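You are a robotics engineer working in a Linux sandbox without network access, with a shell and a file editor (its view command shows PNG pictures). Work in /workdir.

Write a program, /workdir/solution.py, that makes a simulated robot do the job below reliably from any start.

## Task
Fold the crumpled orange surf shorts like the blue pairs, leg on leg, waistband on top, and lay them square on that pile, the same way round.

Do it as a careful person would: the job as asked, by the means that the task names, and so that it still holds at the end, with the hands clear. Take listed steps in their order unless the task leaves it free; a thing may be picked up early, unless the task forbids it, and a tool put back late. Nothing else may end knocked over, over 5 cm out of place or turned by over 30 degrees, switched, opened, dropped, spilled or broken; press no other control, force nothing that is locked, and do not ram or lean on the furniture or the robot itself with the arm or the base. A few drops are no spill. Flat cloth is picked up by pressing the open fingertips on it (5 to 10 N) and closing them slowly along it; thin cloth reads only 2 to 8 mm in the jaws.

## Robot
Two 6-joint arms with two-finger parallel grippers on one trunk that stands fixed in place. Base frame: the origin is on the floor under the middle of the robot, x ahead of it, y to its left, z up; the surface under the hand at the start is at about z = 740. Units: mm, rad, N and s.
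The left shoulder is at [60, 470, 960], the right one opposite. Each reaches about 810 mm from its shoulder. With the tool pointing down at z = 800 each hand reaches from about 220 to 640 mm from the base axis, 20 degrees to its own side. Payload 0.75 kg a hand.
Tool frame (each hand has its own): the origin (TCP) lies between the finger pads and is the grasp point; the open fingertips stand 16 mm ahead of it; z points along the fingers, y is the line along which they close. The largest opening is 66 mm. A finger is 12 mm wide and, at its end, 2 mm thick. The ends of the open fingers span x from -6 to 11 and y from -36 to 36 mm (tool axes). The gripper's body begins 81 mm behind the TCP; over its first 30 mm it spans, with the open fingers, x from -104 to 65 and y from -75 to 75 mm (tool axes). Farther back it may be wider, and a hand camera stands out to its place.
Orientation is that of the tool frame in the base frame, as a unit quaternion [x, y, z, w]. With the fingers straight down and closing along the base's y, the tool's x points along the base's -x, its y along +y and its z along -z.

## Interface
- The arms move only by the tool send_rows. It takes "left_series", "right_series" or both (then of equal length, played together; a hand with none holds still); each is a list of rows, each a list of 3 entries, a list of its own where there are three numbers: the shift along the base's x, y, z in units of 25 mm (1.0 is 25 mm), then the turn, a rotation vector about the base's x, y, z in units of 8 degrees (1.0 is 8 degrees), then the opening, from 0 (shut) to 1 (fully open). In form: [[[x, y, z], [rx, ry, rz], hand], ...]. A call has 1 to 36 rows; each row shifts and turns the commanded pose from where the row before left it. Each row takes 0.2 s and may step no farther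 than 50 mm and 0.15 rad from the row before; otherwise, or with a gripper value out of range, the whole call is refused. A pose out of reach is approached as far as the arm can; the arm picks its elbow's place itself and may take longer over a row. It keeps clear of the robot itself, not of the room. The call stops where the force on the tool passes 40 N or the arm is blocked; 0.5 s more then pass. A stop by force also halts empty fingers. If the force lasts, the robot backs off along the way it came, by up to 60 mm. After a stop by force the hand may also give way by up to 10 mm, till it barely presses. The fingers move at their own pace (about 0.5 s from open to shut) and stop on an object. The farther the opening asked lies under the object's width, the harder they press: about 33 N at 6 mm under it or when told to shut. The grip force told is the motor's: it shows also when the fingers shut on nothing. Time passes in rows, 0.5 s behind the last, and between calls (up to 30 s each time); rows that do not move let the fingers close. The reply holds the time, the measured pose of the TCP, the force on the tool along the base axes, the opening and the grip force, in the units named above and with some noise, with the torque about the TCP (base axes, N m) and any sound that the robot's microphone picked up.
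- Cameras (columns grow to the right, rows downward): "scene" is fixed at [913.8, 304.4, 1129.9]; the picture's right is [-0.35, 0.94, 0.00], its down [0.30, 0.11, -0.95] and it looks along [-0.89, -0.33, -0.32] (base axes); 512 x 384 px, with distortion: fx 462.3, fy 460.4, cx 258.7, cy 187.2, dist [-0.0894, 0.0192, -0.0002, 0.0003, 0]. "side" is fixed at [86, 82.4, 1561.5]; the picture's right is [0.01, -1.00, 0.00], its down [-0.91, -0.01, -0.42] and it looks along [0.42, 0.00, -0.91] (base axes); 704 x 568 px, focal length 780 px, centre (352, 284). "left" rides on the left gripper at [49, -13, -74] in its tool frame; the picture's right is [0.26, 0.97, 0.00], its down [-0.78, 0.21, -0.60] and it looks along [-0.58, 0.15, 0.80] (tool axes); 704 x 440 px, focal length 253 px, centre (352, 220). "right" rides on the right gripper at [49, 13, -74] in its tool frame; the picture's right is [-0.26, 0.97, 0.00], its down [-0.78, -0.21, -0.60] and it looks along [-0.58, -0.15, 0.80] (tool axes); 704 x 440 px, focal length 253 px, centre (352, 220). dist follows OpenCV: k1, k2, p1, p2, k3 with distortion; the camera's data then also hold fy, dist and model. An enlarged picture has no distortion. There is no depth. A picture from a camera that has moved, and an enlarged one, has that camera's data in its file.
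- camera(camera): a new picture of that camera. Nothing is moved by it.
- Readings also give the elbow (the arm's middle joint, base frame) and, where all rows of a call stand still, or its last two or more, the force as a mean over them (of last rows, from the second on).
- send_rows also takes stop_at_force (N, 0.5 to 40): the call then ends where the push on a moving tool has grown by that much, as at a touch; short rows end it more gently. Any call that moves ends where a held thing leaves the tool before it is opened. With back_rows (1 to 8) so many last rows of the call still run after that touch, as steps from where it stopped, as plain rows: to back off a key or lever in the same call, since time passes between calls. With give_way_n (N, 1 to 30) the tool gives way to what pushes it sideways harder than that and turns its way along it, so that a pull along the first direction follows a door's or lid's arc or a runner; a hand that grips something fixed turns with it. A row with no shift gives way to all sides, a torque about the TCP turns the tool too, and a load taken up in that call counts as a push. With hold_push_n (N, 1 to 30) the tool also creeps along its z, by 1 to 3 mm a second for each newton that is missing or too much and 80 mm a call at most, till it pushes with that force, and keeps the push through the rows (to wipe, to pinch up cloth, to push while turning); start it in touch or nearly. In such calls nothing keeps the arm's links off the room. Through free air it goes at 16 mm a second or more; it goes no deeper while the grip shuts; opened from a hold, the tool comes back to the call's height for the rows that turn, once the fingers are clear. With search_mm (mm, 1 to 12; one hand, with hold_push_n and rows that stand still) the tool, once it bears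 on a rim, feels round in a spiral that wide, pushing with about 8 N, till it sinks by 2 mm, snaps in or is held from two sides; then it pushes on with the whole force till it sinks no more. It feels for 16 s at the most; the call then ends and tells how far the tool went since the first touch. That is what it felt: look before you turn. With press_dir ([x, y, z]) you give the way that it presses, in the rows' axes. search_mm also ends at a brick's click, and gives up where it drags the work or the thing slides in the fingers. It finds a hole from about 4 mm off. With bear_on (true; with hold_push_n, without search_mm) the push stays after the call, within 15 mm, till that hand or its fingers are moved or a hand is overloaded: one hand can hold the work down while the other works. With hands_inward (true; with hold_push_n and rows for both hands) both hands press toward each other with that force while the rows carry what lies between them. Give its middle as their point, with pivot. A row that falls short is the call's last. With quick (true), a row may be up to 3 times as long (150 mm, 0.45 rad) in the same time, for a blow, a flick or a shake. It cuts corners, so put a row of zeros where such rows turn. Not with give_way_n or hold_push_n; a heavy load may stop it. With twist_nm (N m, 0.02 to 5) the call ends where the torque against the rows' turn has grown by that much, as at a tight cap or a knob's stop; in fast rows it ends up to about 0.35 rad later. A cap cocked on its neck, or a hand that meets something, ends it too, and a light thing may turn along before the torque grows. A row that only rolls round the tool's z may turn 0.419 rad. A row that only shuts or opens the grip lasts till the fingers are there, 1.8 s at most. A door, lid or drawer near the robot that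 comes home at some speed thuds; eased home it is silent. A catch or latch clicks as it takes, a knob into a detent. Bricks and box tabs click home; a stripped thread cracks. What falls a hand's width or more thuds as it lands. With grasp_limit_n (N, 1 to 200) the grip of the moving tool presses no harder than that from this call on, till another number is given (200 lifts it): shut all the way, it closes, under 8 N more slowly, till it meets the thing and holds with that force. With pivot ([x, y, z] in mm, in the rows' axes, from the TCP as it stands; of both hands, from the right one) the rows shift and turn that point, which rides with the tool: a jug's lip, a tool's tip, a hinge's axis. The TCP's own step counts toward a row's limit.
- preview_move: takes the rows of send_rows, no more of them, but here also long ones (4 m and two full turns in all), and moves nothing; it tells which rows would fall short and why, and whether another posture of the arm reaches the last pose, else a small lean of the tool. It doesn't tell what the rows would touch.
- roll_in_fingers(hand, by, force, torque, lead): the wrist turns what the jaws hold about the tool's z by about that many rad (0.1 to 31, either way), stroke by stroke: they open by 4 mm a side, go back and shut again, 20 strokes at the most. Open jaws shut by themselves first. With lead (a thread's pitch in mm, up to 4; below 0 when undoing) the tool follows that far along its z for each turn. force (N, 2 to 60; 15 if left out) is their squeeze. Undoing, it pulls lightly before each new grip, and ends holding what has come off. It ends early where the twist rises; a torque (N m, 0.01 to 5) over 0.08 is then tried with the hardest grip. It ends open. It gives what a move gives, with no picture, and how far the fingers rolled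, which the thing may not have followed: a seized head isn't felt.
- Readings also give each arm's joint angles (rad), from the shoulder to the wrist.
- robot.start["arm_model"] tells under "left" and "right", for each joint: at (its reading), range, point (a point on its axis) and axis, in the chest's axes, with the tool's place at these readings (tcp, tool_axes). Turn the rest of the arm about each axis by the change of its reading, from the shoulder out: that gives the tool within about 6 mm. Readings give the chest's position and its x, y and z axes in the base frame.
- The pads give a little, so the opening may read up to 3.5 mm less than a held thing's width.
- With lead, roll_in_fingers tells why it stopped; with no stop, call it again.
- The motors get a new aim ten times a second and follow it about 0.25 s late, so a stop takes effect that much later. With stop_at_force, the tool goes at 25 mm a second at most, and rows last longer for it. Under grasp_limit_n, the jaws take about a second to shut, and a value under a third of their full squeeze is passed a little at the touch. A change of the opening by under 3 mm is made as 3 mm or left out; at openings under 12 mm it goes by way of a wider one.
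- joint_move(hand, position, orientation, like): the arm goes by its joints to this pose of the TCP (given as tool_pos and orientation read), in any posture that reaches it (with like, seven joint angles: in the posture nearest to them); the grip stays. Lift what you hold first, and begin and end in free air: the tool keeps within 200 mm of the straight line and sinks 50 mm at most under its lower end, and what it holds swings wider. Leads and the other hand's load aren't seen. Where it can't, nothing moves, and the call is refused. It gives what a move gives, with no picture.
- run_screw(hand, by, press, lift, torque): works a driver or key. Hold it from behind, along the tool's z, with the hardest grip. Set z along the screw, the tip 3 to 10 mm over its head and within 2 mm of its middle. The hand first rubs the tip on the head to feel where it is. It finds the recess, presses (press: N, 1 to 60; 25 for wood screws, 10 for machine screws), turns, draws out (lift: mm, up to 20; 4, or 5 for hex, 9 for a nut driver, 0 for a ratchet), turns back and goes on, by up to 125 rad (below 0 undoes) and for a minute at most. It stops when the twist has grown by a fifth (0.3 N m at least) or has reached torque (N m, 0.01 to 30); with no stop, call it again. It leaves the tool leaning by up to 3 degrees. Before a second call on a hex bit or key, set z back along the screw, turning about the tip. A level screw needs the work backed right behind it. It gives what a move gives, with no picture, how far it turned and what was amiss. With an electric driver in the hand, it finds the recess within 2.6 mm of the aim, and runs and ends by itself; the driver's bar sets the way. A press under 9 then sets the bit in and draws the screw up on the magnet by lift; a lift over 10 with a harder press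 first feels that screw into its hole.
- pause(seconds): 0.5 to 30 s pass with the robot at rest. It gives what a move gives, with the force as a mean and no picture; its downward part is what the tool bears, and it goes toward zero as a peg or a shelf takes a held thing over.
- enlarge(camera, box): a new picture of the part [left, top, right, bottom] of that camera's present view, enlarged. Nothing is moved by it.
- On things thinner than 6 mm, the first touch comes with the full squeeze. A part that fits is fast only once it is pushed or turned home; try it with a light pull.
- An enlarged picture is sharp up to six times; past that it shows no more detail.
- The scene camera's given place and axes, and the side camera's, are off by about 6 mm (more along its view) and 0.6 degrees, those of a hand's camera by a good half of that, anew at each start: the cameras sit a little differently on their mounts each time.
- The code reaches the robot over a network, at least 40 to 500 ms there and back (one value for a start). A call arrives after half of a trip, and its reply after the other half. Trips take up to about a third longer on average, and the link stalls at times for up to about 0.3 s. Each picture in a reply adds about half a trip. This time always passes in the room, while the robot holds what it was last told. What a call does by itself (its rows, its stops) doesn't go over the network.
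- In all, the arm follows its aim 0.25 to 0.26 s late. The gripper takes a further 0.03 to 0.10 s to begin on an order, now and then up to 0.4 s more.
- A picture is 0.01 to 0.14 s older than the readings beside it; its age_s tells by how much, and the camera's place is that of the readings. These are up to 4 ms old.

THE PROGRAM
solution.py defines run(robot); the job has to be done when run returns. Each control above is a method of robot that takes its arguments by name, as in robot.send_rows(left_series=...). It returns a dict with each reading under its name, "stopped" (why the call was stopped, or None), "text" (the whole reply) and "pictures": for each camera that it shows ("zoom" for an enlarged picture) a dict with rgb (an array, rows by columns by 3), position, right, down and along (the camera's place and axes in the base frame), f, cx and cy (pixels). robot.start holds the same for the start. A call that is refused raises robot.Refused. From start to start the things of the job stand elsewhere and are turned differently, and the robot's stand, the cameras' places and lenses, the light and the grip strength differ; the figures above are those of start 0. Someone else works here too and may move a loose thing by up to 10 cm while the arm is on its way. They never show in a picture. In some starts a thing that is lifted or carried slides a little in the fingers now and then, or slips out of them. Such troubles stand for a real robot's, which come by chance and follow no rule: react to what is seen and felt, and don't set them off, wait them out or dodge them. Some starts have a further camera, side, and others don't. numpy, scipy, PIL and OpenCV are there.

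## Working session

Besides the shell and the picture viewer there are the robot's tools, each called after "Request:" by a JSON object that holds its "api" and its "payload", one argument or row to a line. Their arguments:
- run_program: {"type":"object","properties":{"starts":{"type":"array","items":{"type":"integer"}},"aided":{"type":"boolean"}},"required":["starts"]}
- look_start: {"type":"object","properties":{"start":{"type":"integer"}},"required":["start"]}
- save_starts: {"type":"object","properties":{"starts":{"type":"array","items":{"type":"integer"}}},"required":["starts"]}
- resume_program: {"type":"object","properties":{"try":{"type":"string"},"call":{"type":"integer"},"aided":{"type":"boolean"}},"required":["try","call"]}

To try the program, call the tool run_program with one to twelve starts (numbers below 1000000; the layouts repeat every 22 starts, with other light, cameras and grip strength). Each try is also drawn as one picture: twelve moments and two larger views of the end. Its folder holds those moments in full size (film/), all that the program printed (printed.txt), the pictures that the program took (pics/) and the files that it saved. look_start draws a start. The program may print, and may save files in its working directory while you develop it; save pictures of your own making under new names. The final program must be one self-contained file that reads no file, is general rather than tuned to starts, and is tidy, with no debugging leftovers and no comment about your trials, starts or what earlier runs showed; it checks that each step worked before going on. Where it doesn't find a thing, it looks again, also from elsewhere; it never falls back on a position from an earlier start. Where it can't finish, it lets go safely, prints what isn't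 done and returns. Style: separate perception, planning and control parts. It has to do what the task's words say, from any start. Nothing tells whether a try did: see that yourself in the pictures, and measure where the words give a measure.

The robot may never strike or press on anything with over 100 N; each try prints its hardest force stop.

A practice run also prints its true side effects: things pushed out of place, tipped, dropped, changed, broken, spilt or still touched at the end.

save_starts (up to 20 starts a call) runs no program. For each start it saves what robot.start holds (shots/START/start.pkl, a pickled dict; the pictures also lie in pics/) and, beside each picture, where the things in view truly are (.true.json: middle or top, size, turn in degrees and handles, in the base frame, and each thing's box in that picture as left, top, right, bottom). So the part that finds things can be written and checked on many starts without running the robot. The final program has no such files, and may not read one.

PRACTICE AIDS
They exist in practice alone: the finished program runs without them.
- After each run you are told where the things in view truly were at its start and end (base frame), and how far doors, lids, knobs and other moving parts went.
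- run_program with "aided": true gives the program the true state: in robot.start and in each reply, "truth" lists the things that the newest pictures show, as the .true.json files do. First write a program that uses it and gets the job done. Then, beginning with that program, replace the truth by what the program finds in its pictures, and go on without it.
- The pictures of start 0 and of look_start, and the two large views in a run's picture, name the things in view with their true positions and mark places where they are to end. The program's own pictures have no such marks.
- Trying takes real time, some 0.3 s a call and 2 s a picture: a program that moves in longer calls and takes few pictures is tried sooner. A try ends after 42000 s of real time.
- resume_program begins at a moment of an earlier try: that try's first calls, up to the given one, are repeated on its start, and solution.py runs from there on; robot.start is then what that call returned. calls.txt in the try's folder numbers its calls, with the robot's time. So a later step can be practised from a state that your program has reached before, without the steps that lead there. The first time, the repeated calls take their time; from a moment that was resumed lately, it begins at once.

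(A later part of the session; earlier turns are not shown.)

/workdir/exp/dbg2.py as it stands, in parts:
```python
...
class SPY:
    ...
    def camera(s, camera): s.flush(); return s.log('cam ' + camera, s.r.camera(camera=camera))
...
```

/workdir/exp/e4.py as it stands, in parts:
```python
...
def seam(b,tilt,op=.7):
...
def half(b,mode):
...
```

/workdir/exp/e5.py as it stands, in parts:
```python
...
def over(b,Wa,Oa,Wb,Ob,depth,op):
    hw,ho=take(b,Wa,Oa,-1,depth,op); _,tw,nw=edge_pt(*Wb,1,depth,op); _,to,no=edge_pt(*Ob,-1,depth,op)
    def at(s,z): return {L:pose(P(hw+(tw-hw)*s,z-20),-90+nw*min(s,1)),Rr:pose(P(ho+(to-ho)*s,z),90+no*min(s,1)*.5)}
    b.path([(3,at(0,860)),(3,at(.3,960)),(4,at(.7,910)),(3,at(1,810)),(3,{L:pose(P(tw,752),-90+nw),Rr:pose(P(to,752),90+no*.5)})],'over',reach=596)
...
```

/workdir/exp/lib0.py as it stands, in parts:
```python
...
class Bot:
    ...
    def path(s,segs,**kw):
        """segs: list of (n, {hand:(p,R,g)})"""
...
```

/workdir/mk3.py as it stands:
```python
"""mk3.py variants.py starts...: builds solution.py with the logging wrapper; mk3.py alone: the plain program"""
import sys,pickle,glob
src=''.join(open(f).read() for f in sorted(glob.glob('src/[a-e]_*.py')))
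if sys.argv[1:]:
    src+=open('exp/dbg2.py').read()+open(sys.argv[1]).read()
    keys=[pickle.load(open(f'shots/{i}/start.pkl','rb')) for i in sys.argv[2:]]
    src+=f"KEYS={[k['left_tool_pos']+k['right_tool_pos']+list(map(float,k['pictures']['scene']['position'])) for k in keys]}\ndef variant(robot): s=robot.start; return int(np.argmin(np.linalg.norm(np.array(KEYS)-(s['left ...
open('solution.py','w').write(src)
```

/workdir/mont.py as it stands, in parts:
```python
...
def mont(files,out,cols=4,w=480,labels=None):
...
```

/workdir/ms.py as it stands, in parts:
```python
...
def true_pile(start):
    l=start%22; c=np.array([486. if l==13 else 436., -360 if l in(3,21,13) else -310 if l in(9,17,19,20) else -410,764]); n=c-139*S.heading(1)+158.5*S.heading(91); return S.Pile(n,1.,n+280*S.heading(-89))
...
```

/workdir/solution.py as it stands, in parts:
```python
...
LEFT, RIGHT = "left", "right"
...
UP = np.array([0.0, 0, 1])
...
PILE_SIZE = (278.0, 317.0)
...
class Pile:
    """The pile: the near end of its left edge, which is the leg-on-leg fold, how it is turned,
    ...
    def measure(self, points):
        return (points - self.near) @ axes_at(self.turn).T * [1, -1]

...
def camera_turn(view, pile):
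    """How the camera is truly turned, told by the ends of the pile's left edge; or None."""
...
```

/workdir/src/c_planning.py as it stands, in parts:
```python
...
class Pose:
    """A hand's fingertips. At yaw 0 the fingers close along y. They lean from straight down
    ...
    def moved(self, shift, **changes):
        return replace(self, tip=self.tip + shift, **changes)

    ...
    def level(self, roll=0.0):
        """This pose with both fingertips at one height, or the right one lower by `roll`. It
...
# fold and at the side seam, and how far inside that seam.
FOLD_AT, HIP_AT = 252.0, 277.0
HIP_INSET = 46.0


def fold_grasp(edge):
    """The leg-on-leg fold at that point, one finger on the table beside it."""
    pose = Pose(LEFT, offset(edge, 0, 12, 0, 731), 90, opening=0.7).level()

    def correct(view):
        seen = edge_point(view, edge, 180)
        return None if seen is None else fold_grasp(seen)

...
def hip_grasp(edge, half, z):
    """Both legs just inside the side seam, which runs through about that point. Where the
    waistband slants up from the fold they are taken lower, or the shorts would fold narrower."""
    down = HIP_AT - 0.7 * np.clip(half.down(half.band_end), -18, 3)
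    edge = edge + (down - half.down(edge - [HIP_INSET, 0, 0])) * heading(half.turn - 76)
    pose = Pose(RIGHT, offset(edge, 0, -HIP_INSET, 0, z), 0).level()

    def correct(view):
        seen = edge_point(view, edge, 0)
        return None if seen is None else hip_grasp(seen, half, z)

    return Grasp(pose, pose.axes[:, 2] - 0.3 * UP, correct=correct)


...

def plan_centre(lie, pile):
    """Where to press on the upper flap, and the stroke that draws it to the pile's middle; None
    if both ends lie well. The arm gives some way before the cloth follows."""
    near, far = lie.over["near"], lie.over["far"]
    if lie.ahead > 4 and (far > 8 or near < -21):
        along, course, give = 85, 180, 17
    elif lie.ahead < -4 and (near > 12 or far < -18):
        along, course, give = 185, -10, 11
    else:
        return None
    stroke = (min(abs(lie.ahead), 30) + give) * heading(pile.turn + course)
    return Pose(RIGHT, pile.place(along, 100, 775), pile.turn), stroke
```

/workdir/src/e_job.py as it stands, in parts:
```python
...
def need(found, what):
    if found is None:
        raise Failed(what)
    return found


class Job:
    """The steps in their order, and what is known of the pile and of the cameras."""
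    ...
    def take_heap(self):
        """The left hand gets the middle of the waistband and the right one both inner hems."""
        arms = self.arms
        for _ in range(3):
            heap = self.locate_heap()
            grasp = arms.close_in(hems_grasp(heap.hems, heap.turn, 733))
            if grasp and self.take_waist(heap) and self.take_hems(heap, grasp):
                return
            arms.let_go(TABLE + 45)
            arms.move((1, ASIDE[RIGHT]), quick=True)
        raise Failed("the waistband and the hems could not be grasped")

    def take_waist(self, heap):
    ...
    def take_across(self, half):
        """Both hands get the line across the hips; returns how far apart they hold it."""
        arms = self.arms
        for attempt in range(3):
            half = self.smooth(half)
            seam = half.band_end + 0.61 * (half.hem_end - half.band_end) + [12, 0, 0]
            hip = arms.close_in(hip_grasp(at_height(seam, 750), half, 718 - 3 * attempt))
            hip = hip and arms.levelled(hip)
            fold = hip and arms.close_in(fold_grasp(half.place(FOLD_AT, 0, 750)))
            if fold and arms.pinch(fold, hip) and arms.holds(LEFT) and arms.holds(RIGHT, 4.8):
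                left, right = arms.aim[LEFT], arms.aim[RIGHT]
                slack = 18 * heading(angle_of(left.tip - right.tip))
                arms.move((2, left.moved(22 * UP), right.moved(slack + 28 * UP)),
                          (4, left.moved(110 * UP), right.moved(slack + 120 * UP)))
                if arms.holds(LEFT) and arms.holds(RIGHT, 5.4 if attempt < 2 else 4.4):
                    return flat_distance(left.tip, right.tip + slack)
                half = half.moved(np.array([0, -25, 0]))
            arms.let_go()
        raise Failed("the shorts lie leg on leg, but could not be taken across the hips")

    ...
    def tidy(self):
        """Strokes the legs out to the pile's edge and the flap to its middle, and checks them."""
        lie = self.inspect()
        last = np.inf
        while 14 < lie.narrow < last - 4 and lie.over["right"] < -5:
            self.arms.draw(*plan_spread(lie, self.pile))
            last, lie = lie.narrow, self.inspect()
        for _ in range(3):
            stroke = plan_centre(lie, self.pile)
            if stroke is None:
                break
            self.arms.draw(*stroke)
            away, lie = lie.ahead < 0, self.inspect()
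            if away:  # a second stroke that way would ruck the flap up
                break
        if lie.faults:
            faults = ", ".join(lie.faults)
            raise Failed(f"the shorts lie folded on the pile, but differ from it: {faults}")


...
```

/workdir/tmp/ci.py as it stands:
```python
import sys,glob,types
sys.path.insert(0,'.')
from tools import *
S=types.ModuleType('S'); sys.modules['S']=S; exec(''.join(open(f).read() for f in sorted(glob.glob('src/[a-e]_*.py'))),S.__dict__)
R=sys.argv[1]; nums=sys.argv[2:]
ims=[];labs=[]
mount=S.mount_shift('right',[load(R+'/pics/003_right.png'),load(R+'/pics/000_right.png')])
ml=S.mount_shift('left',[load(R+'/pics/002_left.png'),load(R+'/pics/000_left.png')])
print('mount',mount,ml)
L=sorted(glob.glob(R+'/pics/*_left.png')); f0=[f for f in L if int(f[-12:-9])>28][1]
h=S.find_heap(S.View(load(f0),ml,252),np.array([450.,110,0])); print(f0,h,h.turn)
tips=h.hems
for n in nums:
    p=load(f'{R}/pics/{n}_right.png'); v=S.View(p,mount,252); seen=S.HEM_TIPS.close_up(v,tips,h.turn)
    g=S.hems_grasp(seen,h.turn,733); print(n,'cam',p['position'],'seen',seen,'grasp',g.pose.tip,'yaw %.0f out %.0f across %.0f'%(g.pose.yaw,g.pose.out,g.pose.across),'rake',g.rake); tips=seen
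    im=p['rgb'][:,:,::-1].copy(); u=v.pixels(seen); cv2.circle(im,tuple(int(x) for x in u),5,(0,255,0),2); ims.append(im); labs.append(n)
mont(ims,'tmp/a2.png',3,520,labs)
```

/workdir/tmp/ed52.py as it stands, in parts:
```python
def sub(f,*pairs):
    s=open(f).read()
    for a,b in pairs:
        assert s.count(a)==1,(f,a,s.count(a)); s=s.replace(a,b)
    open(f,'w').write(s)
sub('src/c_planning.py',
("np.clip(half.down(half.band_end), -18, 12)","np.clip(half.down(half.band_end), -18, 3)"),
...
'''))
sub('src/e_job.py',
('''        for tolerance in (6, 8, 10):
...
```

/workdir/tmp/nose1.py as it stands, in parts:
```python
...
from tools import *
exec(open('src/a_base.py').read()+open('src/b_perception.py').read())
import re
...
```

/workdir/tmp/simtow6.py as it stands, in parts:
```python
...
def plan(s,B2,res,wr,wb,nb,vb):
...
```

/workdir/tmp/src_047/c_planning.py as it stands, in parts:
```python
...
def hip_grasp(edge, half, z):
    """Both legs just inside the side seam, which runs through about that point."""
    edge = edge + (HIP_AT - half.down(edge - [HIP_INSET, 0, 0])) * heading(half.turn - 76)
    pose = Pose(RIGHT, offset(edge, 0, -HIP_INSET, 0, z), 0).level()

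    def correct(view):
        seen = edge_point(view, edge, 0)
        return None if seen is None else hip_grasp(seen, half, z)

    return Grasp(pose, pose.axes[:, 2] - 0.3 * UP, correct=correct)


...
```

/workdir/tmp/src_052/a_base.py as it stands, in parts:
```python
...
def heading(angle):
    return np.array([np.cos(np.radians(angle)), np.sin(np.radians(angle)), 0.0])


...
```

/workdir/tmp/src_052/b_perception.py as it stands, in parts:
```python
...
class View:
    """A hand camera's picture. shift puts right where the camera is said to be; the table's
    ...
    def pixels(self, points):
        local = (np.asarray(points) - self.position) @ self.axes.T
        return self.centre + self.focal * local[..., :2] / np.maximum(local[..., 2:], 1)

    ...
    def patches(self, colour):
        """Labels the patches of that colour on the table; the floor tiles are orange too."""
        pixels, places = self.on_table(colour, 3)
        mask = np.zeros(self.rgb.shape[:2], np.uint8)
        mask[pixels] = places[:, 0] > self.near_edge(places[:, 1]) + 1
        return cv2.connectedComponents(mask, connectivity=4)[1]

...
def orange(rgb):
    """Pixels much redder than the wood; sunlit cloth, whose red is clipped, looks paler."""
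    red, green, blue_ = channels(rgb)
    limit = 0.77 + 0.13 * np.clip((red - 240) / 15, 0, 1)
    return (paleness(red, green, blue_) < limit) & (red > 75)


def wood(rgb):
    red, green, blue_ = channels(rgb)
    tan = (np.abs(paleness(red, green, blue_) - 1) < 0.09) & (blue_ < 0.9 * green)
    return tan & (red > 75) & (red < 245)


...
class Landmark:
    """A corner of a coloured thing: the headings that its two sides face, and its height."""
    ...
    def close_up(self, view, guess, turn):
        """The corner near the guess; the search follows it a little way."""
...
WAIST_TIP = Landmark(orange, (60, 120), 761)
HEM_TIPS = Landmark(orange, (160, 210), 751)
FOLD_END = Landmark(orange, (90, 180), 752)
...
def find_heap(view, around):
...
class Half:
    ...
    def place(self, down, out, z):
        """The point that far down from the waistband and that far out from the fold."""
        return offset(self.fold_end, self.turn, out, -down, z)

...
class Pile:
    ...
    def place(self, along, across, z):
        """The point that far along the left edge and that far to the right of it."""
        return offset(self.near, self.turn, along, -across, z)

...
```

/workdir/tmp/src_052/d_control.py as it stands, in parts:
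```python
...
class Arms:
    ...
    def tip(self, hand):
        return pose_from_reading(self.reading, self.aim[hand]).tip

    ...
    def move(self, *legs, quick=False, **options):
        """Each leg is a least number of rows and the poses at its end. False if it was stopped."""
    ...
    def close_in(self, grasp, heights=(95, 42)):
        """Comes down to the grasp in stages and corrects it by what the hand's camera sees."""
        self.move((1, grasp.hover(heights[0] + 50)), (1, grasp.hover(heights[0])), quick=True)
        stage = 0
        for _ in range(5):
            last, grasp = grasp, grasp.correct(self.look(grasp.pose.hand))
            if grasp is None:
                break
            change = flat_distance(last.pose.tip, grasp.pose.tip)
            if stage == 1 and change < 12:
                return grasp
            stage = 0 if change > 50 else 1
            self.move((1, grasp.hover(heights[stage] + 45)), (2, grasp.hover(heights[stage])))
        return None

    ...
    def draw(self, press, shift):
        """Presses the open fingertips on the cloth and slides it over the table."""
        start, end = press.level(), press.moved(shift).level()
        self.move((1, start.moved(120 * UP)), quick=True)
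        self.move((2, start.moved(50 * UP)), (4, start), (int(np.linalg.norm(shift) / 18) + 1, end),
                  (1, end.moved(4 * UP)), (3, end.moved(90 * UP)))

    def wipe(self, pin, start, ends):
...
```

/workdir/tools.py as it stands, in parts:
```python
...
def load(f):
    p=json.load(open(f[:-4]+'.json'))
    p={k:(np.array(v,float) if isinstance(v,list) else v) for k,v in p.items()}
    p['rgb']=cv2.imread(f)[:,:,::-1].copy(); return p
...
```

View /workdir/tmp/a2.png

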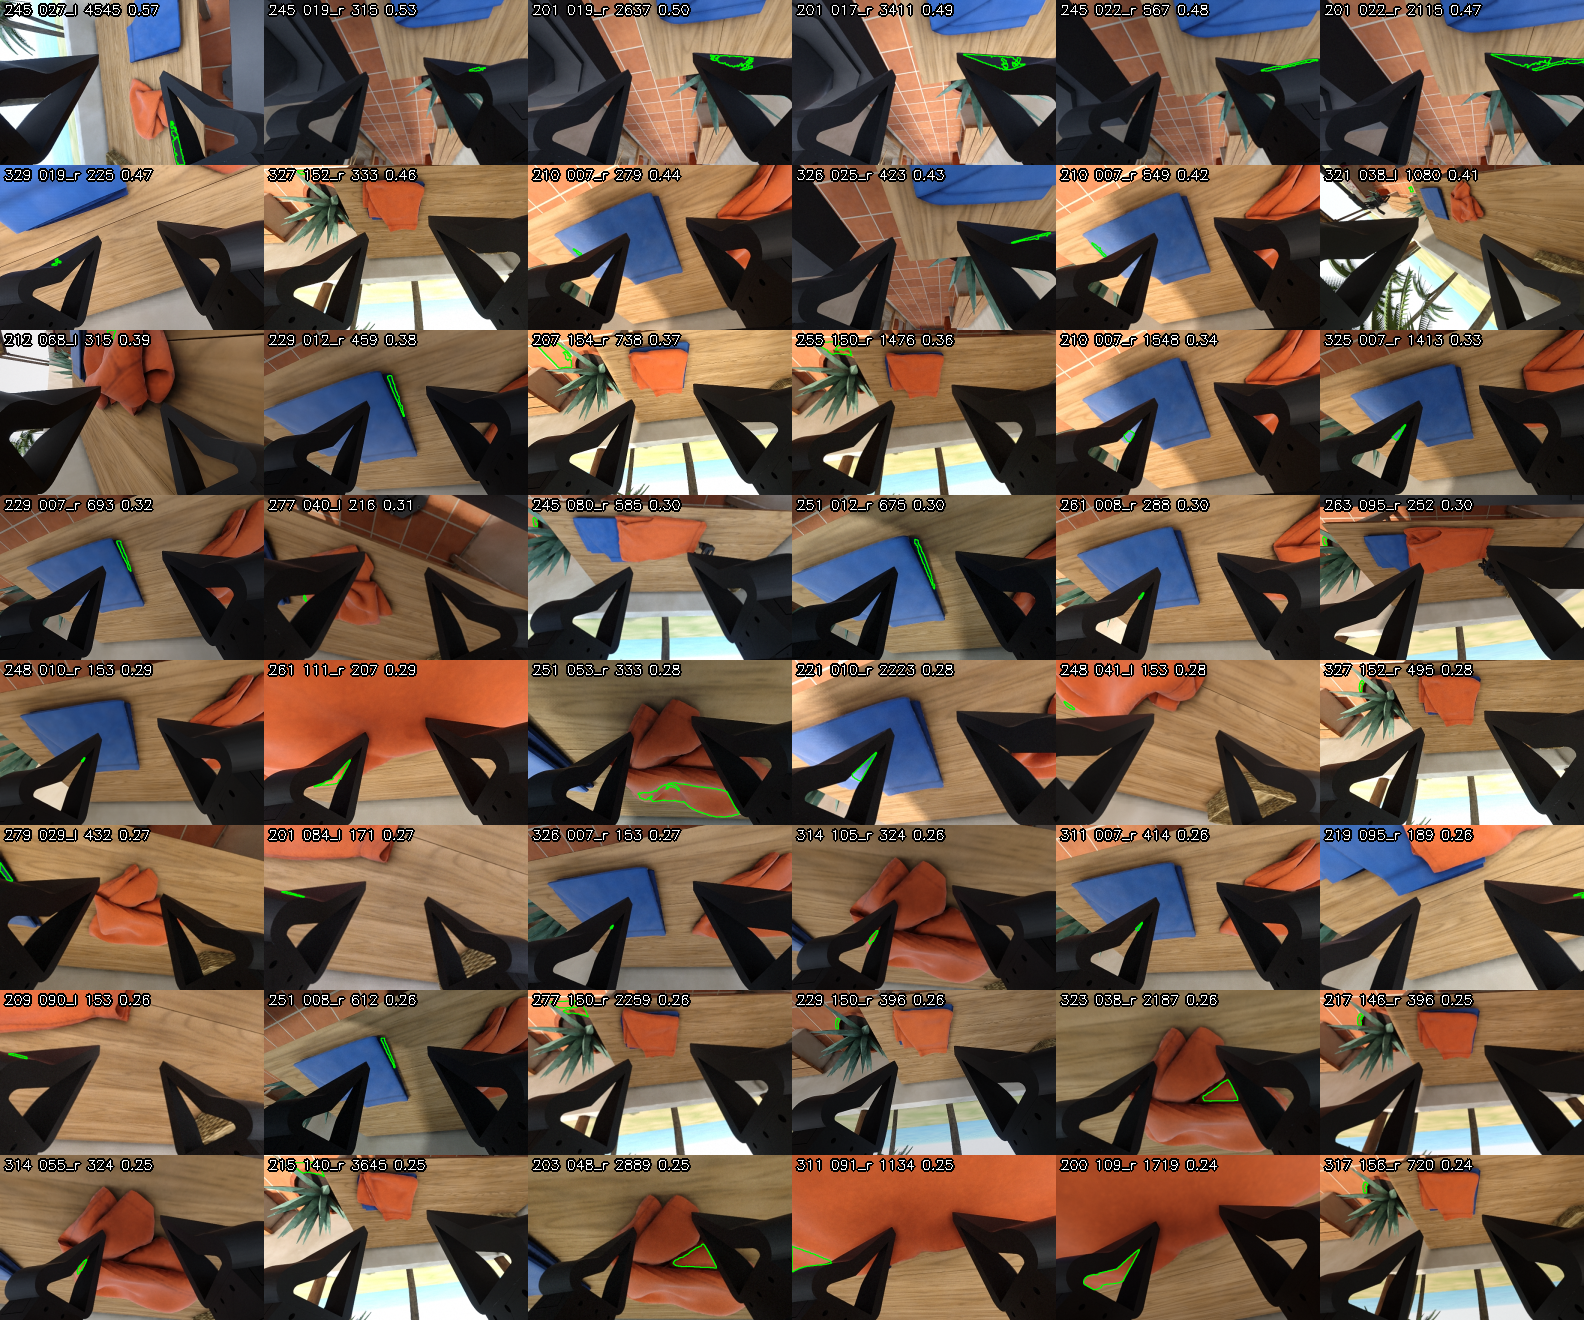

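```bash
cd /workdir && cat > tmp/ed53.py <<'E'
exec(open('tmp/ed52.py').read().split("sub('src/c_planning.py'")[0])
sub('src/b_perception.py',
('''def wood(rgb):''','''def creased(rgb):
    """Orange cloth together with its dark creases, which would part it into several patches."""
    cloth = cv2.morphologyEx(orange(rgb).astype(np.uint8), cv2.MORPH_OPEN, np.ones((3, 3)))
    return cv2.morphologyEx(cloth, cv2.MORPH_CLOSE, np.ones((15, 15)))


def wood(rgb):'''),
("HEM_TIPS = Landmark(orange,","HEM_TIPS = Landmark(creased,"))
sub('src/c_planning.py',
('''FOLD_AT, HIP_AT = 252.0, 277.0
HIP_INSET = 46.0

''','''FOLD_AT, HIP_AT = 252.0, 277.0
HIP_INSET = 46.0


def hip_line(half):
    """How far down these shorts are taken at the fold and at the side seam. They fold longer the
    farther left they lie, and narrower where the waistband slants up from the fold."""
    lower = np.clip(0.14 * (143 - half.fold_end[1]), -15, 5)
    return FOLD_AT + lower, HIP_AT + lower - 0.7 * np.clip(half.down(half.band_end), -18, 3)

'''),
('''    """Both legs just inside the side seam, which runs through about that point. Where the
    waistband slants up from the fold they are taken lower, or the shorts would fold narrower."""
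    down = HIP_AT - 0.7 * np.clip(half.down(half.band_end), -18, 3)
    edge = edge + (down - half.down(edge - [HIP_INSET, 0, 0])) * heading(half.turn - 76)
''','''    """Both legs just inside the side seam, which runs through about that point."""
    lower = hip_line(half)[1] - half.down(edge - [HIP_INSET, 0, 0])
    edge = edge + lower * heading(half.turn - 76)
'''))
sub('src/e_job.py',("half.place(FOLD_AT, 0, 750)","half.place(hip_line(half)[0], 0, 750)"))
sub('src/d_control.py',
('''        for _ in range(5):
            last, grasp = grasp''','''        for tolerance in (12, 12, 12, 16, 25):
            last, grasp = grasp'''),
("change < 12:","change < tolerance:"))
E
python tmp/ed53.py; python tmp/ci.py runs/052_start314 045 048 050 052 055;  python tmp/ci.py runs/052_start326 044 046 049 051 053
cat > tmp/hc.py <<'E'
import sys,glob,types,re
sys.path.insert(0,'.')
from tools import *
from ms import true_pile
from multiprocessing import Pool
S=types.ModuleType('S'); sys.modules['S']=S; exec(''.join(open(f).read() for f in sorted(glob.glob('src/[a-e]_*.py'))),S.__dict__)
cv2.setNumThreads(1); OLD=S.Landmark(S.orange,(160,210),751)
def one(R):
    s=int(R.split('start')[1]); P=true_pile(s); out=[]; h=None; done=False
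    for f in sorted(glob.glob(R+'/pics/*.png')):
        n=int(f.split('/')[-1][:3])
        if n<26: continue
        p=load(f); v=S.View(p,np.zeros(3),P.near[0]-42); left=f.endswith('left.png')
        if left and p['position'][2]>1150:
            if p['position'][1]>300:
                h=S.find_heap(v,np.array([450.,110,0])); k=0
            continue
        if h is None: continue
        if left:
            if done: break
            k+=1
            if k>1: continue
        else: done=True
        a,b=OLD.close_up(v,h.hems,h.turn),S.HEM_TIPS.close_up(v,h.hems,h.turn)
        out.append((f,None if a is None or b is None else (b-a)[:2].round(1),a is None,b is None))
    return out
if __name__=='__main__':
    R=[x for r in Pool(2).map(one,[d for r in('040','041','042','043','044','047','049','052') for d in sorted(glob.glob(f'runs/{r}_start*'))]) for x in r]
    print(len(R)); [print(*r) for r in R if r[1] is None or np.abs(r[1]).max()>1]
E
time python tmp/hc.py
```

```text
mount [-0.1 -3.7 -6.5] [ 1.4 -1.6  8.8]
runs/052_start314/pics/034_left.png Heap(waist=array([409.7, 226.2, 761. ]), hems=array([260.7,  61.7, 751. ])) -5.184330460955437
045 cam [294.8  20.6 918.3] seen [276.5  13.4 751. ] grasp [300.5  13.3 733. ] yaw 10 out 0 across -0 rake [0. 0. 0.]
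048 cam [262.6   7.5 862.2] seen [281.    4.4 751. ] grasp [305.1   4.3 733. ] yaw 10 out 0 across -0 rake [0. 0. 0.]
050 cam [276.5  24.4 868.3] seen [279.9   7.8 751. ] grasp [304.    7.7 733. ] yaw 10 out 0 across -0 rake [0. 0. 0.]
052 cam [265.    2.8 866.1] seen [281.2   5.5 751. ] grasp [305.2   5.3 733. ] yaw 10 out 0 across -0 rake [0. 0. 0.]
055 cam [274.6  23.9 869.6] seen [280.    7.9 751. ] grasp [304.1   7.8 733. ] yaw 10 out 0 across -0 rake [0. 0. 0.]
mount [-1.1 -1.6  3. ] [-2.1  0.9 -1.5]
runs/052_start326/pics/033_left.png Heap(waist=array([450.2, 237. , 761. ]), hems=array([281.4, 102.3, 751. ])) -14.419689886819569
044 cam [313.7  34.9 917.4] seen [303.6  31.5 751. ] grasp [327.3  27.5 733. ] yaw 1 out 0 across -0 rake [0. 0. 0.]
046 cam [288.7  32.4 870.4] seen [306.3  24.4 751. ] grasp [330.   20.4 733. ] yaw 1 out 0 across -0 rake [0. 0. 0.]
049 cam [302.7  43.3 865.5] seen [306.8  26.3 751. ] grasp [330.6  22.2 733. ] yaw 1 out 0 across -0 rake [0. 0. 0.]
051 cam [292.4  26.6 862.9] seen [307.6  24.2 751. ] grasp [331.3  20.1 733. ] yaw 1 out 0 across -0 rake [0. 0. 0.]
053 cam [304.   44.8 868.3] seen [306.6  27.1 751. ] grasp [330.3  23.1 733. ] yaw 1 out 0 across -0 rake [0. 0. 0.]
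349
runs/040_start25/pics/040_right.png [-1.3  1.6] False False
runs/040_start50/pics/048_right.png [ -9.2 -18.3] False False
runs/041_start50/pics/048_right.png [ -9.1 -18.2] False False
runs/041_start57/pics/054_right.png [ -9.6 -12.5] False False
runs/041_start57/pics/056_right.png [ -9.8 -12.7] False False
runs/042_start72/pics/046_right.png [ -8.9 -17.2] False False
runs/042_start84/pics/047_right.png [-12.4 -16.8] False False
runs/043_start123/pics/029_left.png [-15.9 -16.8] False False
runs/043_start123/pics/041_left.png [-12.7 -16.8] False False
runs/043_start91/pics/037_right.png [-1.  -1.5] False False
runs/044_start201/pics/039_right.png [-1.3  1.2] False False
runs/044_start203/pics/043_right.png [ -9.  -15.6] False False
runs/044_start203/pics/048_right.png [ -9.1 -15.9] False False
runs/044_start204/pics/047_right.png [ -9.  -17.4] False False
runs/047_start233/pics/029_left.png [-16.3 -16.9] False False
runs/049_start255/pics/041_left.png [-17.2 -21.5] False False
runs/052_start311/pics/038_right.png [-1.5 -2.1] False False
runs/052_start314/pics/048_right.png [ -8.6 -18.3] False False
runs/052_start314/pics/052_right.png [ -8.4 -17.8] False False
runs/052_start326/pics/046_right.png [-13. -19.] False False
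runs/052_start326/pics/051_right.png [-12.8 -18.7] False False
real	3m6.338s
user	5m10.304s
sys	0m33.113s
```

```bash
cd /workdir && cat > tmp/hc2.py <<'E'
import sys; sys.path.insert(0,'.'); sys.path.insert(0,'tmp')
from hc import *
ims=[];labs=[]
for f in ['runs/043_start123/pics/029_left.png','runs/043_start123/pics/041_left.png','runs/047_start233/pics/029_left.png','runs/049_start255/pics/041_left.png','runs/041_start57/pics/054_right.png','runs/044_start203/pics/048_right.png']:
    s=int(re.search(r'start(\d+)',f)[1]); P=true_pile(s); R=f.split('/pics')[0]
    g=[x for x in sorted(glob.glob(R+'/pics/*left.png')) if x<f and json.load(open(x[:-4]+'.json'))['position'][2]>1150][-1]
    h=S.find_heap(S.View(load(g),np.zeros(3),P.near[0]-42),np.array([450.,110,0])); v=S.View(load(f),np.zeros(3),P.near[0]-42); im=v.rgb[:,:,::-1].copy()
    for m,c in((OLD,(255,0,0)),(S.HEM_TIPS,(0,255,0))): cv2.circle(im,tuple(int(x) for x in v.pixels(m.close_up(v,h.hems,h.turn))),5,c,2)
    ims.append(im); labs.append(f[5:])
mont(ims,'tmp/a2.png',3,480,labs)
E
python tmp/hc2.py; tail -22 runs/052_start327/calls.txt; tail -20 runs/052_start317/calls.txt
```

```text
112 151.8 s send_rows
113 152.0 s camera
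114 153.8 s send_rows
115 154.0 s camera
116 155.8 s send_rows
117 156.0 s camera
118 157.9 s send_rows
119 158.1 s camera
120 160.0 s send_rows
121 160.2 s camera
122 161.6 s send_rows
123 161.8 s camera
124 163.2 s send_rows
125 163.4 s camera
126 165.9 s send_rows
127 168.1 s send_rows
128 168.3 s camera
129 170.4 s send_rows
130 173.4 s send_rows
131 175.2 s send_rows
132 175.3 s camera
133 176.9 s send_rows
116 135.8 s send_rows
117 135.8 s camera
118 137.5 s send_rows
119 137.8 s camera
120 139.3 s send_rows
121 139.4 s camera
122 141.0 s send_rows
123 141.0 s camera
124 142.3 s send_rows
125 142.3 s camera
126 143.6 s send_rows
127 143.7 s camera
128 146.0 s send_rows
129 147.9 s send_rows
130 148.0 s camera
131 149.7 s send_rows
132 152.7 s send_rows
133 154.4 s send_rows
134 154.5 s camera
135 155.8 s send_rows
```

View /workdir/tmp/a2.png

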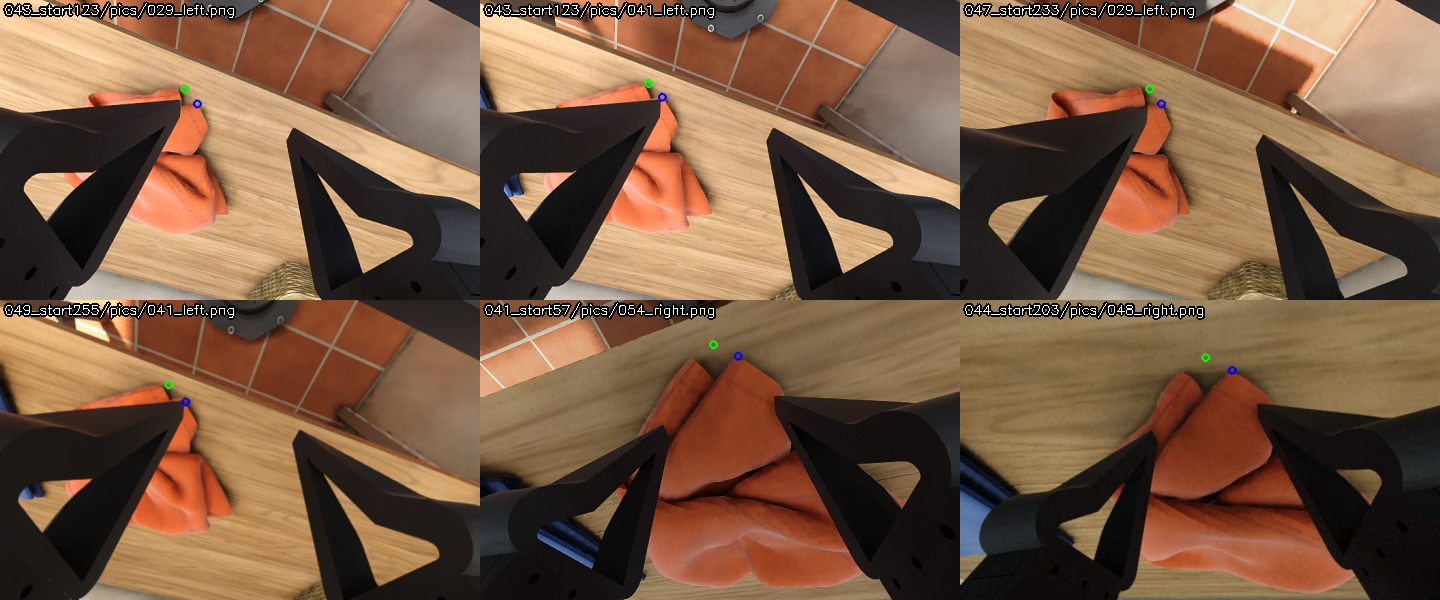

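```bash
cd /workdir && cp -r src tmp/src_053 && python mk3.py && cat exp/nudge.py >> solution.py && echo "CENTRE=[436.,-310.]; NUDGES=[(75,297,760,-90,0.5,0,45),(95,297,760,-90,0.5,0,45),(100,280,760,-90,0.5,0,45)]" >> solution.py
```

```text
(no output)
```

Request:
{"api": "resume_program", "payload": {
  "try": "052_start327",
  "call": 128,
  "aided": true
}}

```text
start 327: the program ran to its end; ended at 200 s after 21 calls; force stops 3, the hardest at 41 N; side effects: none; picture: runs/053_start327/film.png
truly, at the start (base frame, mm): orange surf shorts middle [452.0, 200.0, 767.0], its own corners (two of the hem, then the upper outer ends) [[504.0, 173.0, 741.0], [469.0, 293.0, 741.0], [486.0, 237.0, 753.0], [539.0, 219.0, 741.0]], the middle of its top edge [445.0, 342.0, 773.0], 24% lying open; folded blue shorts middle [436.0, -310.0, 764.0], turned -89.0 degrees; folded blue shorts middle [428.0, -313.0, 748.0], turned -91.0 degrees
truly, at the end (base frame, mm): orange surf shorts middle [423.0, -297.0, 783.0], its own corners (two of the hem, then the upper outer ends) [[442.0, -459.0, 774.0], [520.0, -427.0, 779.0], [571.0, -344.0, 779.0], [568.0, -335.0, 811.0]], the middle of its top edge [567.0, -165.0, 797.0], 31% lying open
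start mid 116 139 | corners -28 274, 169 298, 276 17, 22 8 | own 110 306, 166 299, 272 196, 267 187, 273 17 top 819.0 []
  tip 75 298 774 F -10 -1 32 -> 84 298 775 F 6 -0 2
(75, 297, 760, 0, 45) mid 118 142 | corners 22 9, -4 296, 181 293, 276 17 | own 137 306, 175 298, 273 195, 269 187, 273 17 top 818.0 []
  tip 95 296 774 F -12 -0 37 -> 97 296 776 F 1 0 5
(95, 297, 760, 0, 45) mid 121 144 | corners 23 10, -0 298, 202 285, 277 16 | own 141 308, 202 285, 273 195, 270 187, 272 17 top 818.0 []
  tip 102 278 777 F -2 -0 7 -> 142 276 775 F -18 -1 32
(100, 280, 760, 0, 45) mid 126 145 | corners 21 15, 3 300, 225 274, 277 16 | own 142 308, 221 277, 273 195, 271 186, 273 16 top 818.0 []
```

```bash
cd /workdir && ls runs | tail -3 && diff -rq src tmp/src_053; cat runs/053_start327/calls.txt | tail -24; cat tmp/nv.py; cat lg2.py
python - <<'E'
import json,glob,numpy as np
for f in sorted(glob.glob('/workdir/runs/049_start*/log.jsonl')):
    L=[json.loads(l) for l in open(f)]
    print(f[-20:-10],len(L),[ (l['call'],round(l['aim']['right'][2]),np.round(l['right_force']).tolist()) for l in L[-25:] if 'aim' in l and l['aim']['right'][2]<800])
E
```

```text
052_start328
052_start329
053_start327
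126 165.9 s send_rows
127 168.1 s send_rows
128 168.3 s camera
129 169.5 s send_rows
130 169.7 s camera
131 171.9 s send_rows
132 173.9 s send_rows
133 174.9 s send_rows
134 176.4 s send_rows
135 178.5 s send_rows
136 178.7 s camera
137 180.9 s send_rows
138 182.8 s send_rows
139 183.8 s send_rows
140 185.3 s send_rows
141 187.4 s send_rows
142 187.6 s camera
143 189.8 s send_rows
144 192.4 s send_rows
145 194.2 s send_rows
146 195.6 s send_rows
147 196.9 s send_rows
148 199.2 s send_rows
149 199.4 s camera
import sys; sys.path.insert(0,'/workdir')
from tools import *
from ms import true_pile,S
R=glob.glob(f'runs/{sys.argv[1]}_start*')[0]; s=int(R.split('start')[1]); P=true_pile(s)
O=f'runs/{sys.argv[2]}_start{s}'
F0=[f for f in sorted(glob.glob(O+'/pics/*right.png')) if json.load(open(f[:-4]+'.json'))['position'][2]>1150 and int(f[-13:-10])<32][-1]
V=lambda f:S.View(load(f),np.zeros(3),P.near[0]-42); T=S.camera_turn(V(F0),P); ims=[];labs=[]
for f in sorted(glob.glob(R+'/pics/*right.png')):
    p=load(f)
    if p["position"][2]<1150 or f==sorted(glob.glob(R+"/pics/*right.png"))[0]: continue
    for k in('right','down','along'): p[k]=T@p[k]
    v=V(f).turned(T); lie=S.find_lie(v,P); K=S.packet_corner(v,S.PACKET_NEAR,P.place(15,10,0),1,P)
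    t=' '.join('%.0f'%x for x in lie.over.values())+' K %.0f'%P.measure(K)[0]; print(f[-13:-10],t)
    x,y=P.near[:2].astype(int); ims.append(rect(p,785,(x-50,x+330),(y-360,y+40),0.8,False)); labs.append(f[-13:-10]+' '+t)
mont(ims,'tmp/a2.png',3,ims[0].shape[1],labs)
"""lg2.py RUN start from to"""
import sys,json,numpy as np
from scipy.spatial.transform import Rotation as Rot
def tip(d,h): return np.array(d[h+'_tool_pos'])+16*Rot.from_quat(d[h+'_orientation']).as_matrix()[:,2]
I=lambda v:' '.join('%.0f'%x for x in v)
last=None
for l in open(f'runs/{sys.argv[1]}_start{sys.argv[2]}/log.jsonl'):
    d=json.loads(l); i=d['call']
    if not int(sys.argv[3])<=i<=int(sys.argv[4]): continue
    s=f"{i} {d['tag']} {d.get('time','')}"; show=False
    if 'left_tool_pos' in d and 'aim' in d:
        show=True
        for h in('left','right'): s+=f" | {I(tip(d,h))} aim {I(d['aim'][h][:6])} o{d[h+'_opening']} F {I(d[h+'_force'])}"
    t=[x for x in d.get('truth',[]) if x['name'].startswith('orange')]
    if t and t[0]['own_corners']+[t[0]['neck']]!=last: t=t[0]; last=t['own_corners']+[t['neck']]; show=True; s+=' || '+', '.join(n+' '+I(p) for n,p in zip(['O0','O1','W2','W3','N'],last))+' top %.0f'%t['top_z']
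    if show: print(s)
9_start242 125 []
9_start245 128 []
9_start248 124 []
9_start251 130 []
9_start255 134 []
9_start259 128 []
9_start260 136 []
9_start261 133 []
9_start262 129 []Traceback (most recent call last):
  File "<stdin>", line 4, in <module>
KeyError: 'right_force'
```

```bash
cd /workdir && python tmp/nv.py 053_start327 052_start327 2>&1 | tail -3; ls runs/053_start327/pics
```

```text
    R=glob.glob(f'runs/{sys.argv[1]}_start*')[0]; s=int(R.split('start')[1]); P=true_pile(s)
      ~~~~~~~~~~~~~~~~~~~~~~~~~~~~~~~~~~~~~~~^^^
IndexError: list index out of range
153_right.json
153_right.png
156_right.json
156_right.png
163_right.json
163_right.png
169_right.json
169_right.png
177_right.json
177_right.png
```

```bash
cd /workdir && python tmp/nv.py 053 052
```

```text
156 27 3 -0 3 K 2
163 15 4 0 -1 K 1
169 13 6 -1 0 K 3
177 3 10 -1 -0 K 4
```

View /workdir/tmp/a2.png

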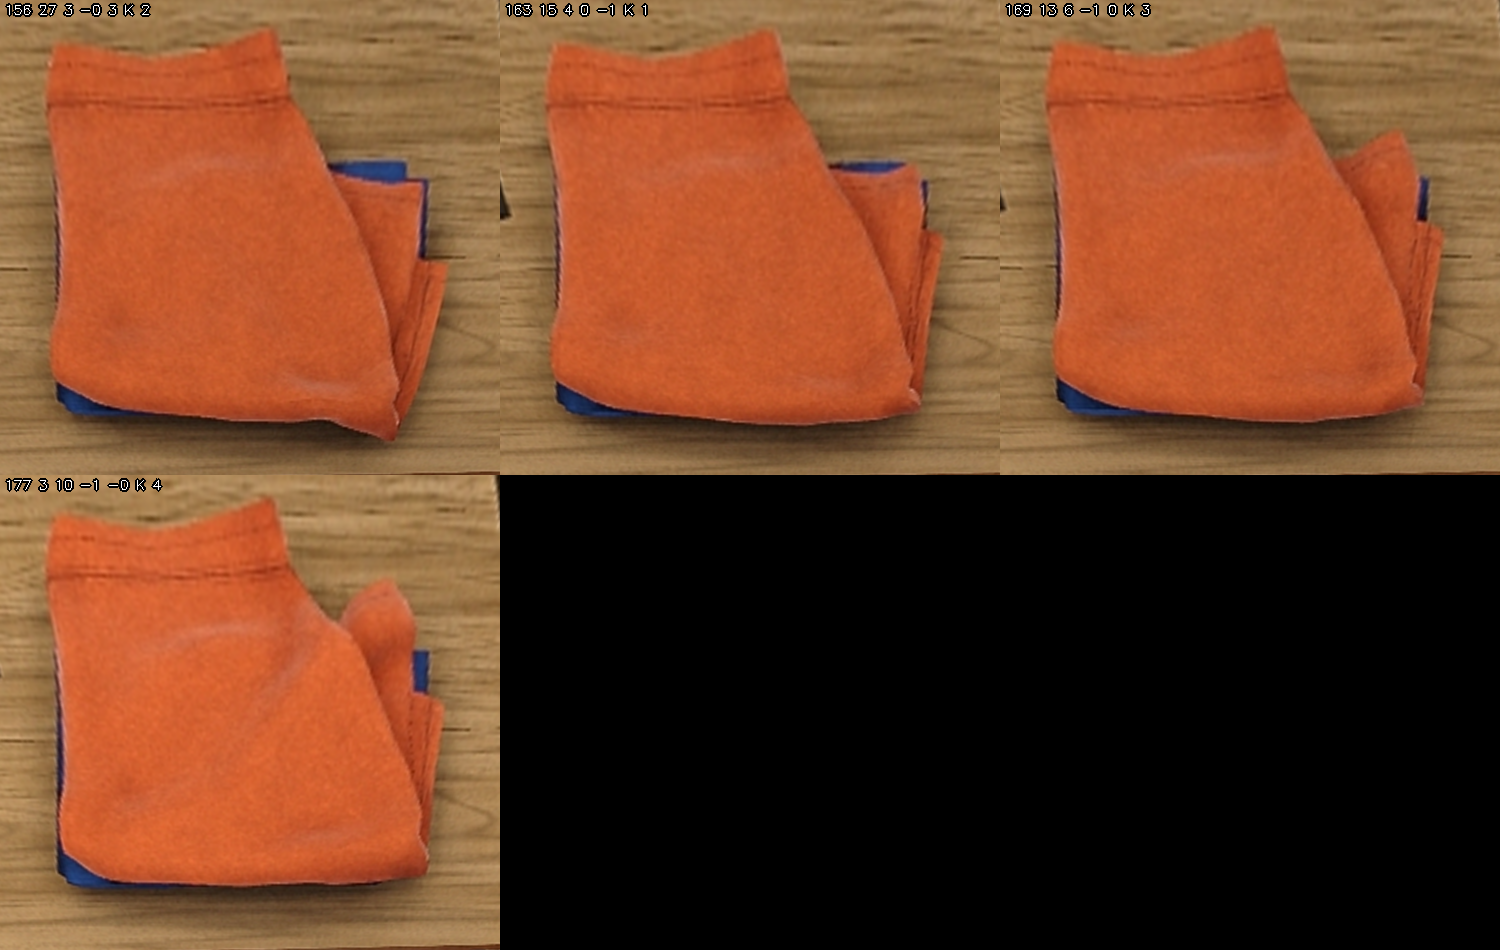

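```bash
cd /workdir && cat > tmp/ed54.py <<'E'
exec(open('tmp/ed52.py').read().split("sub('src/c_planning.py'")[0])
s=open('src/c_planning.py').read(); s=s[:s.index('def plan_centre')]+'''# Strokes for the ends of the folded shorts: where to press and how far to go, or None if there is
# no need. The arm gives some way before the cloth follows.


def plan_tuck(lie, pile):
    """Along the legs, which draws the hip corner in over the pile's near edge."""
    if lie.over["near"] < 11:
        return None
    spot = pile.place(80, min(PILE_SIZE[1] + lie.over["right"] - 25, 294), 767)
    stroke = min(lie.over["near"] + 15, 42) * heading(pile.turn)
    return Pose(RIGHT, spot, pile.turn - 90, opening=0.5), stroke


def plan_draw_back(lie, pile):
    """On the upper flap toward the robot, which draws the shorts to the pile's middle."""
    if lie.ahead < 4 or lie.over["far"] < 8 and lie.over["near"] > -21:
        return None
    stroke = (min(lie.ahead, 30) + 17) * heading(pile.turn + 180)
    return Pose(RIGHT, pile.place(85, 100, 775), pile.turn), stroke


def plan_draw_out(lie, pile):
    """On the upper flap away from the robot, which draws the waistband out to the far edge."""
    if lie.over["far"] > -18:
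        return None
    stroke = (min(-lie.over["far"] / 2, 30) + 15) * heading(pile.turn - 10)
    return Pose(RIGHT, pile.place(185, 100, 775), pile.turn), stroke
'''
open('src/c_planning.py','w').write(s)
sub('src/e_job.py',
('''        for _ in range(3):
            stroke = plan_centre(lie, self.pile)
            if stroke is None:
                break
            self.arms.draw(*stroke)
            away, lie = lie.ahead < 0, self.inspect()
            if away:  # a second stroke that way would ruck the flap up
                break
''','''        for plan in (plan_tuck, plan_draw_back, plan_tuck, plan_draw_back, plan_draw_out):
            stroke = plan(lie, self.pile)
            if stroke is not None:
                self.arms.draw(*stroke)
                lie = self.inspect()
'''),
('"""Strokes the legs out to the pile\'s edge and the flap to its middle, and checks them."""','"""Strokes the legs out to the pile\'s edge and the ends into place, and checks them."""'))
sub('src/d_control.py',
('''        self.move((2, start.moved(50 * UP)), (4, start), (int(np.linalg.norm(shift) / 18) + 1, end),
                  (1, end.moved(4 * UP)), (3, end.moved(90 * UP)))
''','''        rows = int(np.linalg.norm(shift) / 18) + 1
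        if not self.move((2, start.moved(50 * UP)), (4, start), (rows, end),
                         (1, end.moved(4 * UP)), (3, end.moved(90 * UP))):
            self.move((3, self.aim[press.hand].moved(90 * UP)))
'''))
E
python tmp/ed54.py
cat > exp/tidy.py <<'E'


np.set_printoptions(suppress=True, precision=0, linewidth=200)
I = lambda v: ' '.join('%.0f' % x for x in np.ravel(v))
def run(robot):
    j = Job(robot); a = j.arms; c = np.array(CENTRE + [764.]); n = c - 139 * heading(1) + 158.5 * heading(91); j.pile = pile = Pile(n, 1., n + 280 * heading(-89))
    j.camera_turn[RIGHT] = np.array(TURN); a.table_edge = n[0] - 42; old = j.inspect
    def inspect():
        lie = old(); T = robot.camera(camera=LEFT).get('truth', []) + robot.camera(camera=RIGHT)['truth']; t = [x for x in T if x['name'].startswith('orange')][0]
        print('seen', I(list(lie.over.values())), 'hems %.0f' % lie.hems, '| corners', ', '.join(I(pile.measure(np.array(p))) for p in t['corners']), '| own', ', '.join(I(pile.measure(np.array(p))) for p in t['own_corners'] + [t['neck']]), 'top', t['top_z']); return lie
    def draw(press, shift):
        start, end = press.level(), press.moved(shift).level()
        a.move((1, start.moved(120 * UP)), quick=True); a.move((2, start.moved(50 * UP)), (4, start)); p0 = a.tip(RIGHT); f0 = a.reading['right_force']
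        a.move((int(np.linalg.norm(shift) / 18) + 1, end)); p1 = a.tip(RIGHT); f1 = a.reading['right_force']; a.move((1, end.moved(4 * UP)), (3, end.moved(90 * UP)))
        print('  stroke', I(shift[:2]), 'tip', I(pile.measure(p0)), I(p0[2]), 'F', I(f0), '->', I(pile.measure(p1)), I(p1[2]), 'F', I(f1))
    j.inspect = inspect; a.draw = draw
    try: j.tidy(); print('fine')
    except Failed as e: print(e)
E
cat > tmp/mkt.py <<'E'
import sys,os; sys.path.insert(0,'.')
from tools import *
from ms import true_pile,S
O='runs/'+sys.argv[1]; s=int(O.split('start')[1]); P=true_pile(s)
F0=[f for f in sorted(glob.glob(O+'/pics/*right.png')) if json.load(open(f[:-4]+'.json'))['position'][2]>1150 and int(f[-13:-10])<32][-1]
T=S.camera_turn(S.View(load(F0),np.zeros(3),P.near[0]-42),P); c=P.place(139,158.5,0)[:2].round().tolist()
os.system('python mk3.py'); open('solution.py','a').write(open('exp/tidy.py').read()+f'CENTRE={c}; TURN={T.tolist()}\n')
E
python tmp/mkt.py 052_start327; tail -1 solution.py | cut -c1-120
```

```text
CENTRE=[436.0, -310.0]; TURN=[[0.9997897983909833, 0.014265076835507056, -0.014726391825347818], [-0.013363917818255992,
```

Request:
{"api": "resume_program", "payload": {
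  "try": "052_start327",
  "call": 128,
  "aided": true
}}

```text
start 327: the program ran to its end; ended at 190 s after 20 calls; force stops 0; side effects: none; picture: runs/054_start327/film.png
truly, at the start (base frame, mm): orange surf shorts middle [452.0, 200.0, 767.0], its own corners (two of the hem, then the upper outer ends) [[504.0, 173.0, 741.0], [469.0, 293.0, 741.0], [486.0, 237.0, 753.0], [539.0, 219.0, 741.0]], the middle of its top edge [445.0, 342.0, 773.0], 24% lying open; folded blue shorts middle [436.0, -310.0, 764.0], turned -89.0 degrees; folded blue shorts middle [428.0, -313.0, 748.0], turned -91.0 degrees
truly, at the end (base frame, mm): orange surf shorts middle [418.0, -295.0, 782.0], its own corners (two of the hem, then the upper outer ends) [[441.0, -459.0, 774.0], [491.0, -440.0, 783.0], [571.0, -344.0, 779.0], [567.0, -336.0, 811.0]], the middle of its top edge [567.0, -166.0, 797.0], 31% lying open
seen 28 6 -0 3 hems 184 | corners -28 274, 169 298, 276 17, 22 8 | own 110 306, 166 299, 272 196, 267 187, 273 17 top 819.0
  stroke 42 1 tip 79 295 775 F -4 -1 16 -> 116 294 775 F -10 1 20
seen 14 5 -0 0 hems 208 | corners 22 9, -5 297, 188 291, 276 17 | own 138 306, 188 291, 273 195, 269 187, 273 17 top 818.0
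  stroke 29 1 tip 79 292 776 F -4 1 15 -> 99 292 775 F -15 0 24
seen 14 4 -2 0 hems 216 | corners 22 10, -1 295, 192 289, 276 17 | own 141 308, 192 289, 273 195, 270 187, 272 17 top 818.0
fine
```

```bash
cd /workdir && python tmp/nv.py 054 052 && cp tmp/a2.png tmp/a3.png && python tmp/mkt.py 052_start317
```

```text
156 28 6 -0 3 K 1
158 28 5 -1 2 K 0
165 14 5 -0 0 K 2
167 14 6 -1 0 K 3
174 14 4 -2 0 K 1
176 12 4 -1 0 K 3
```

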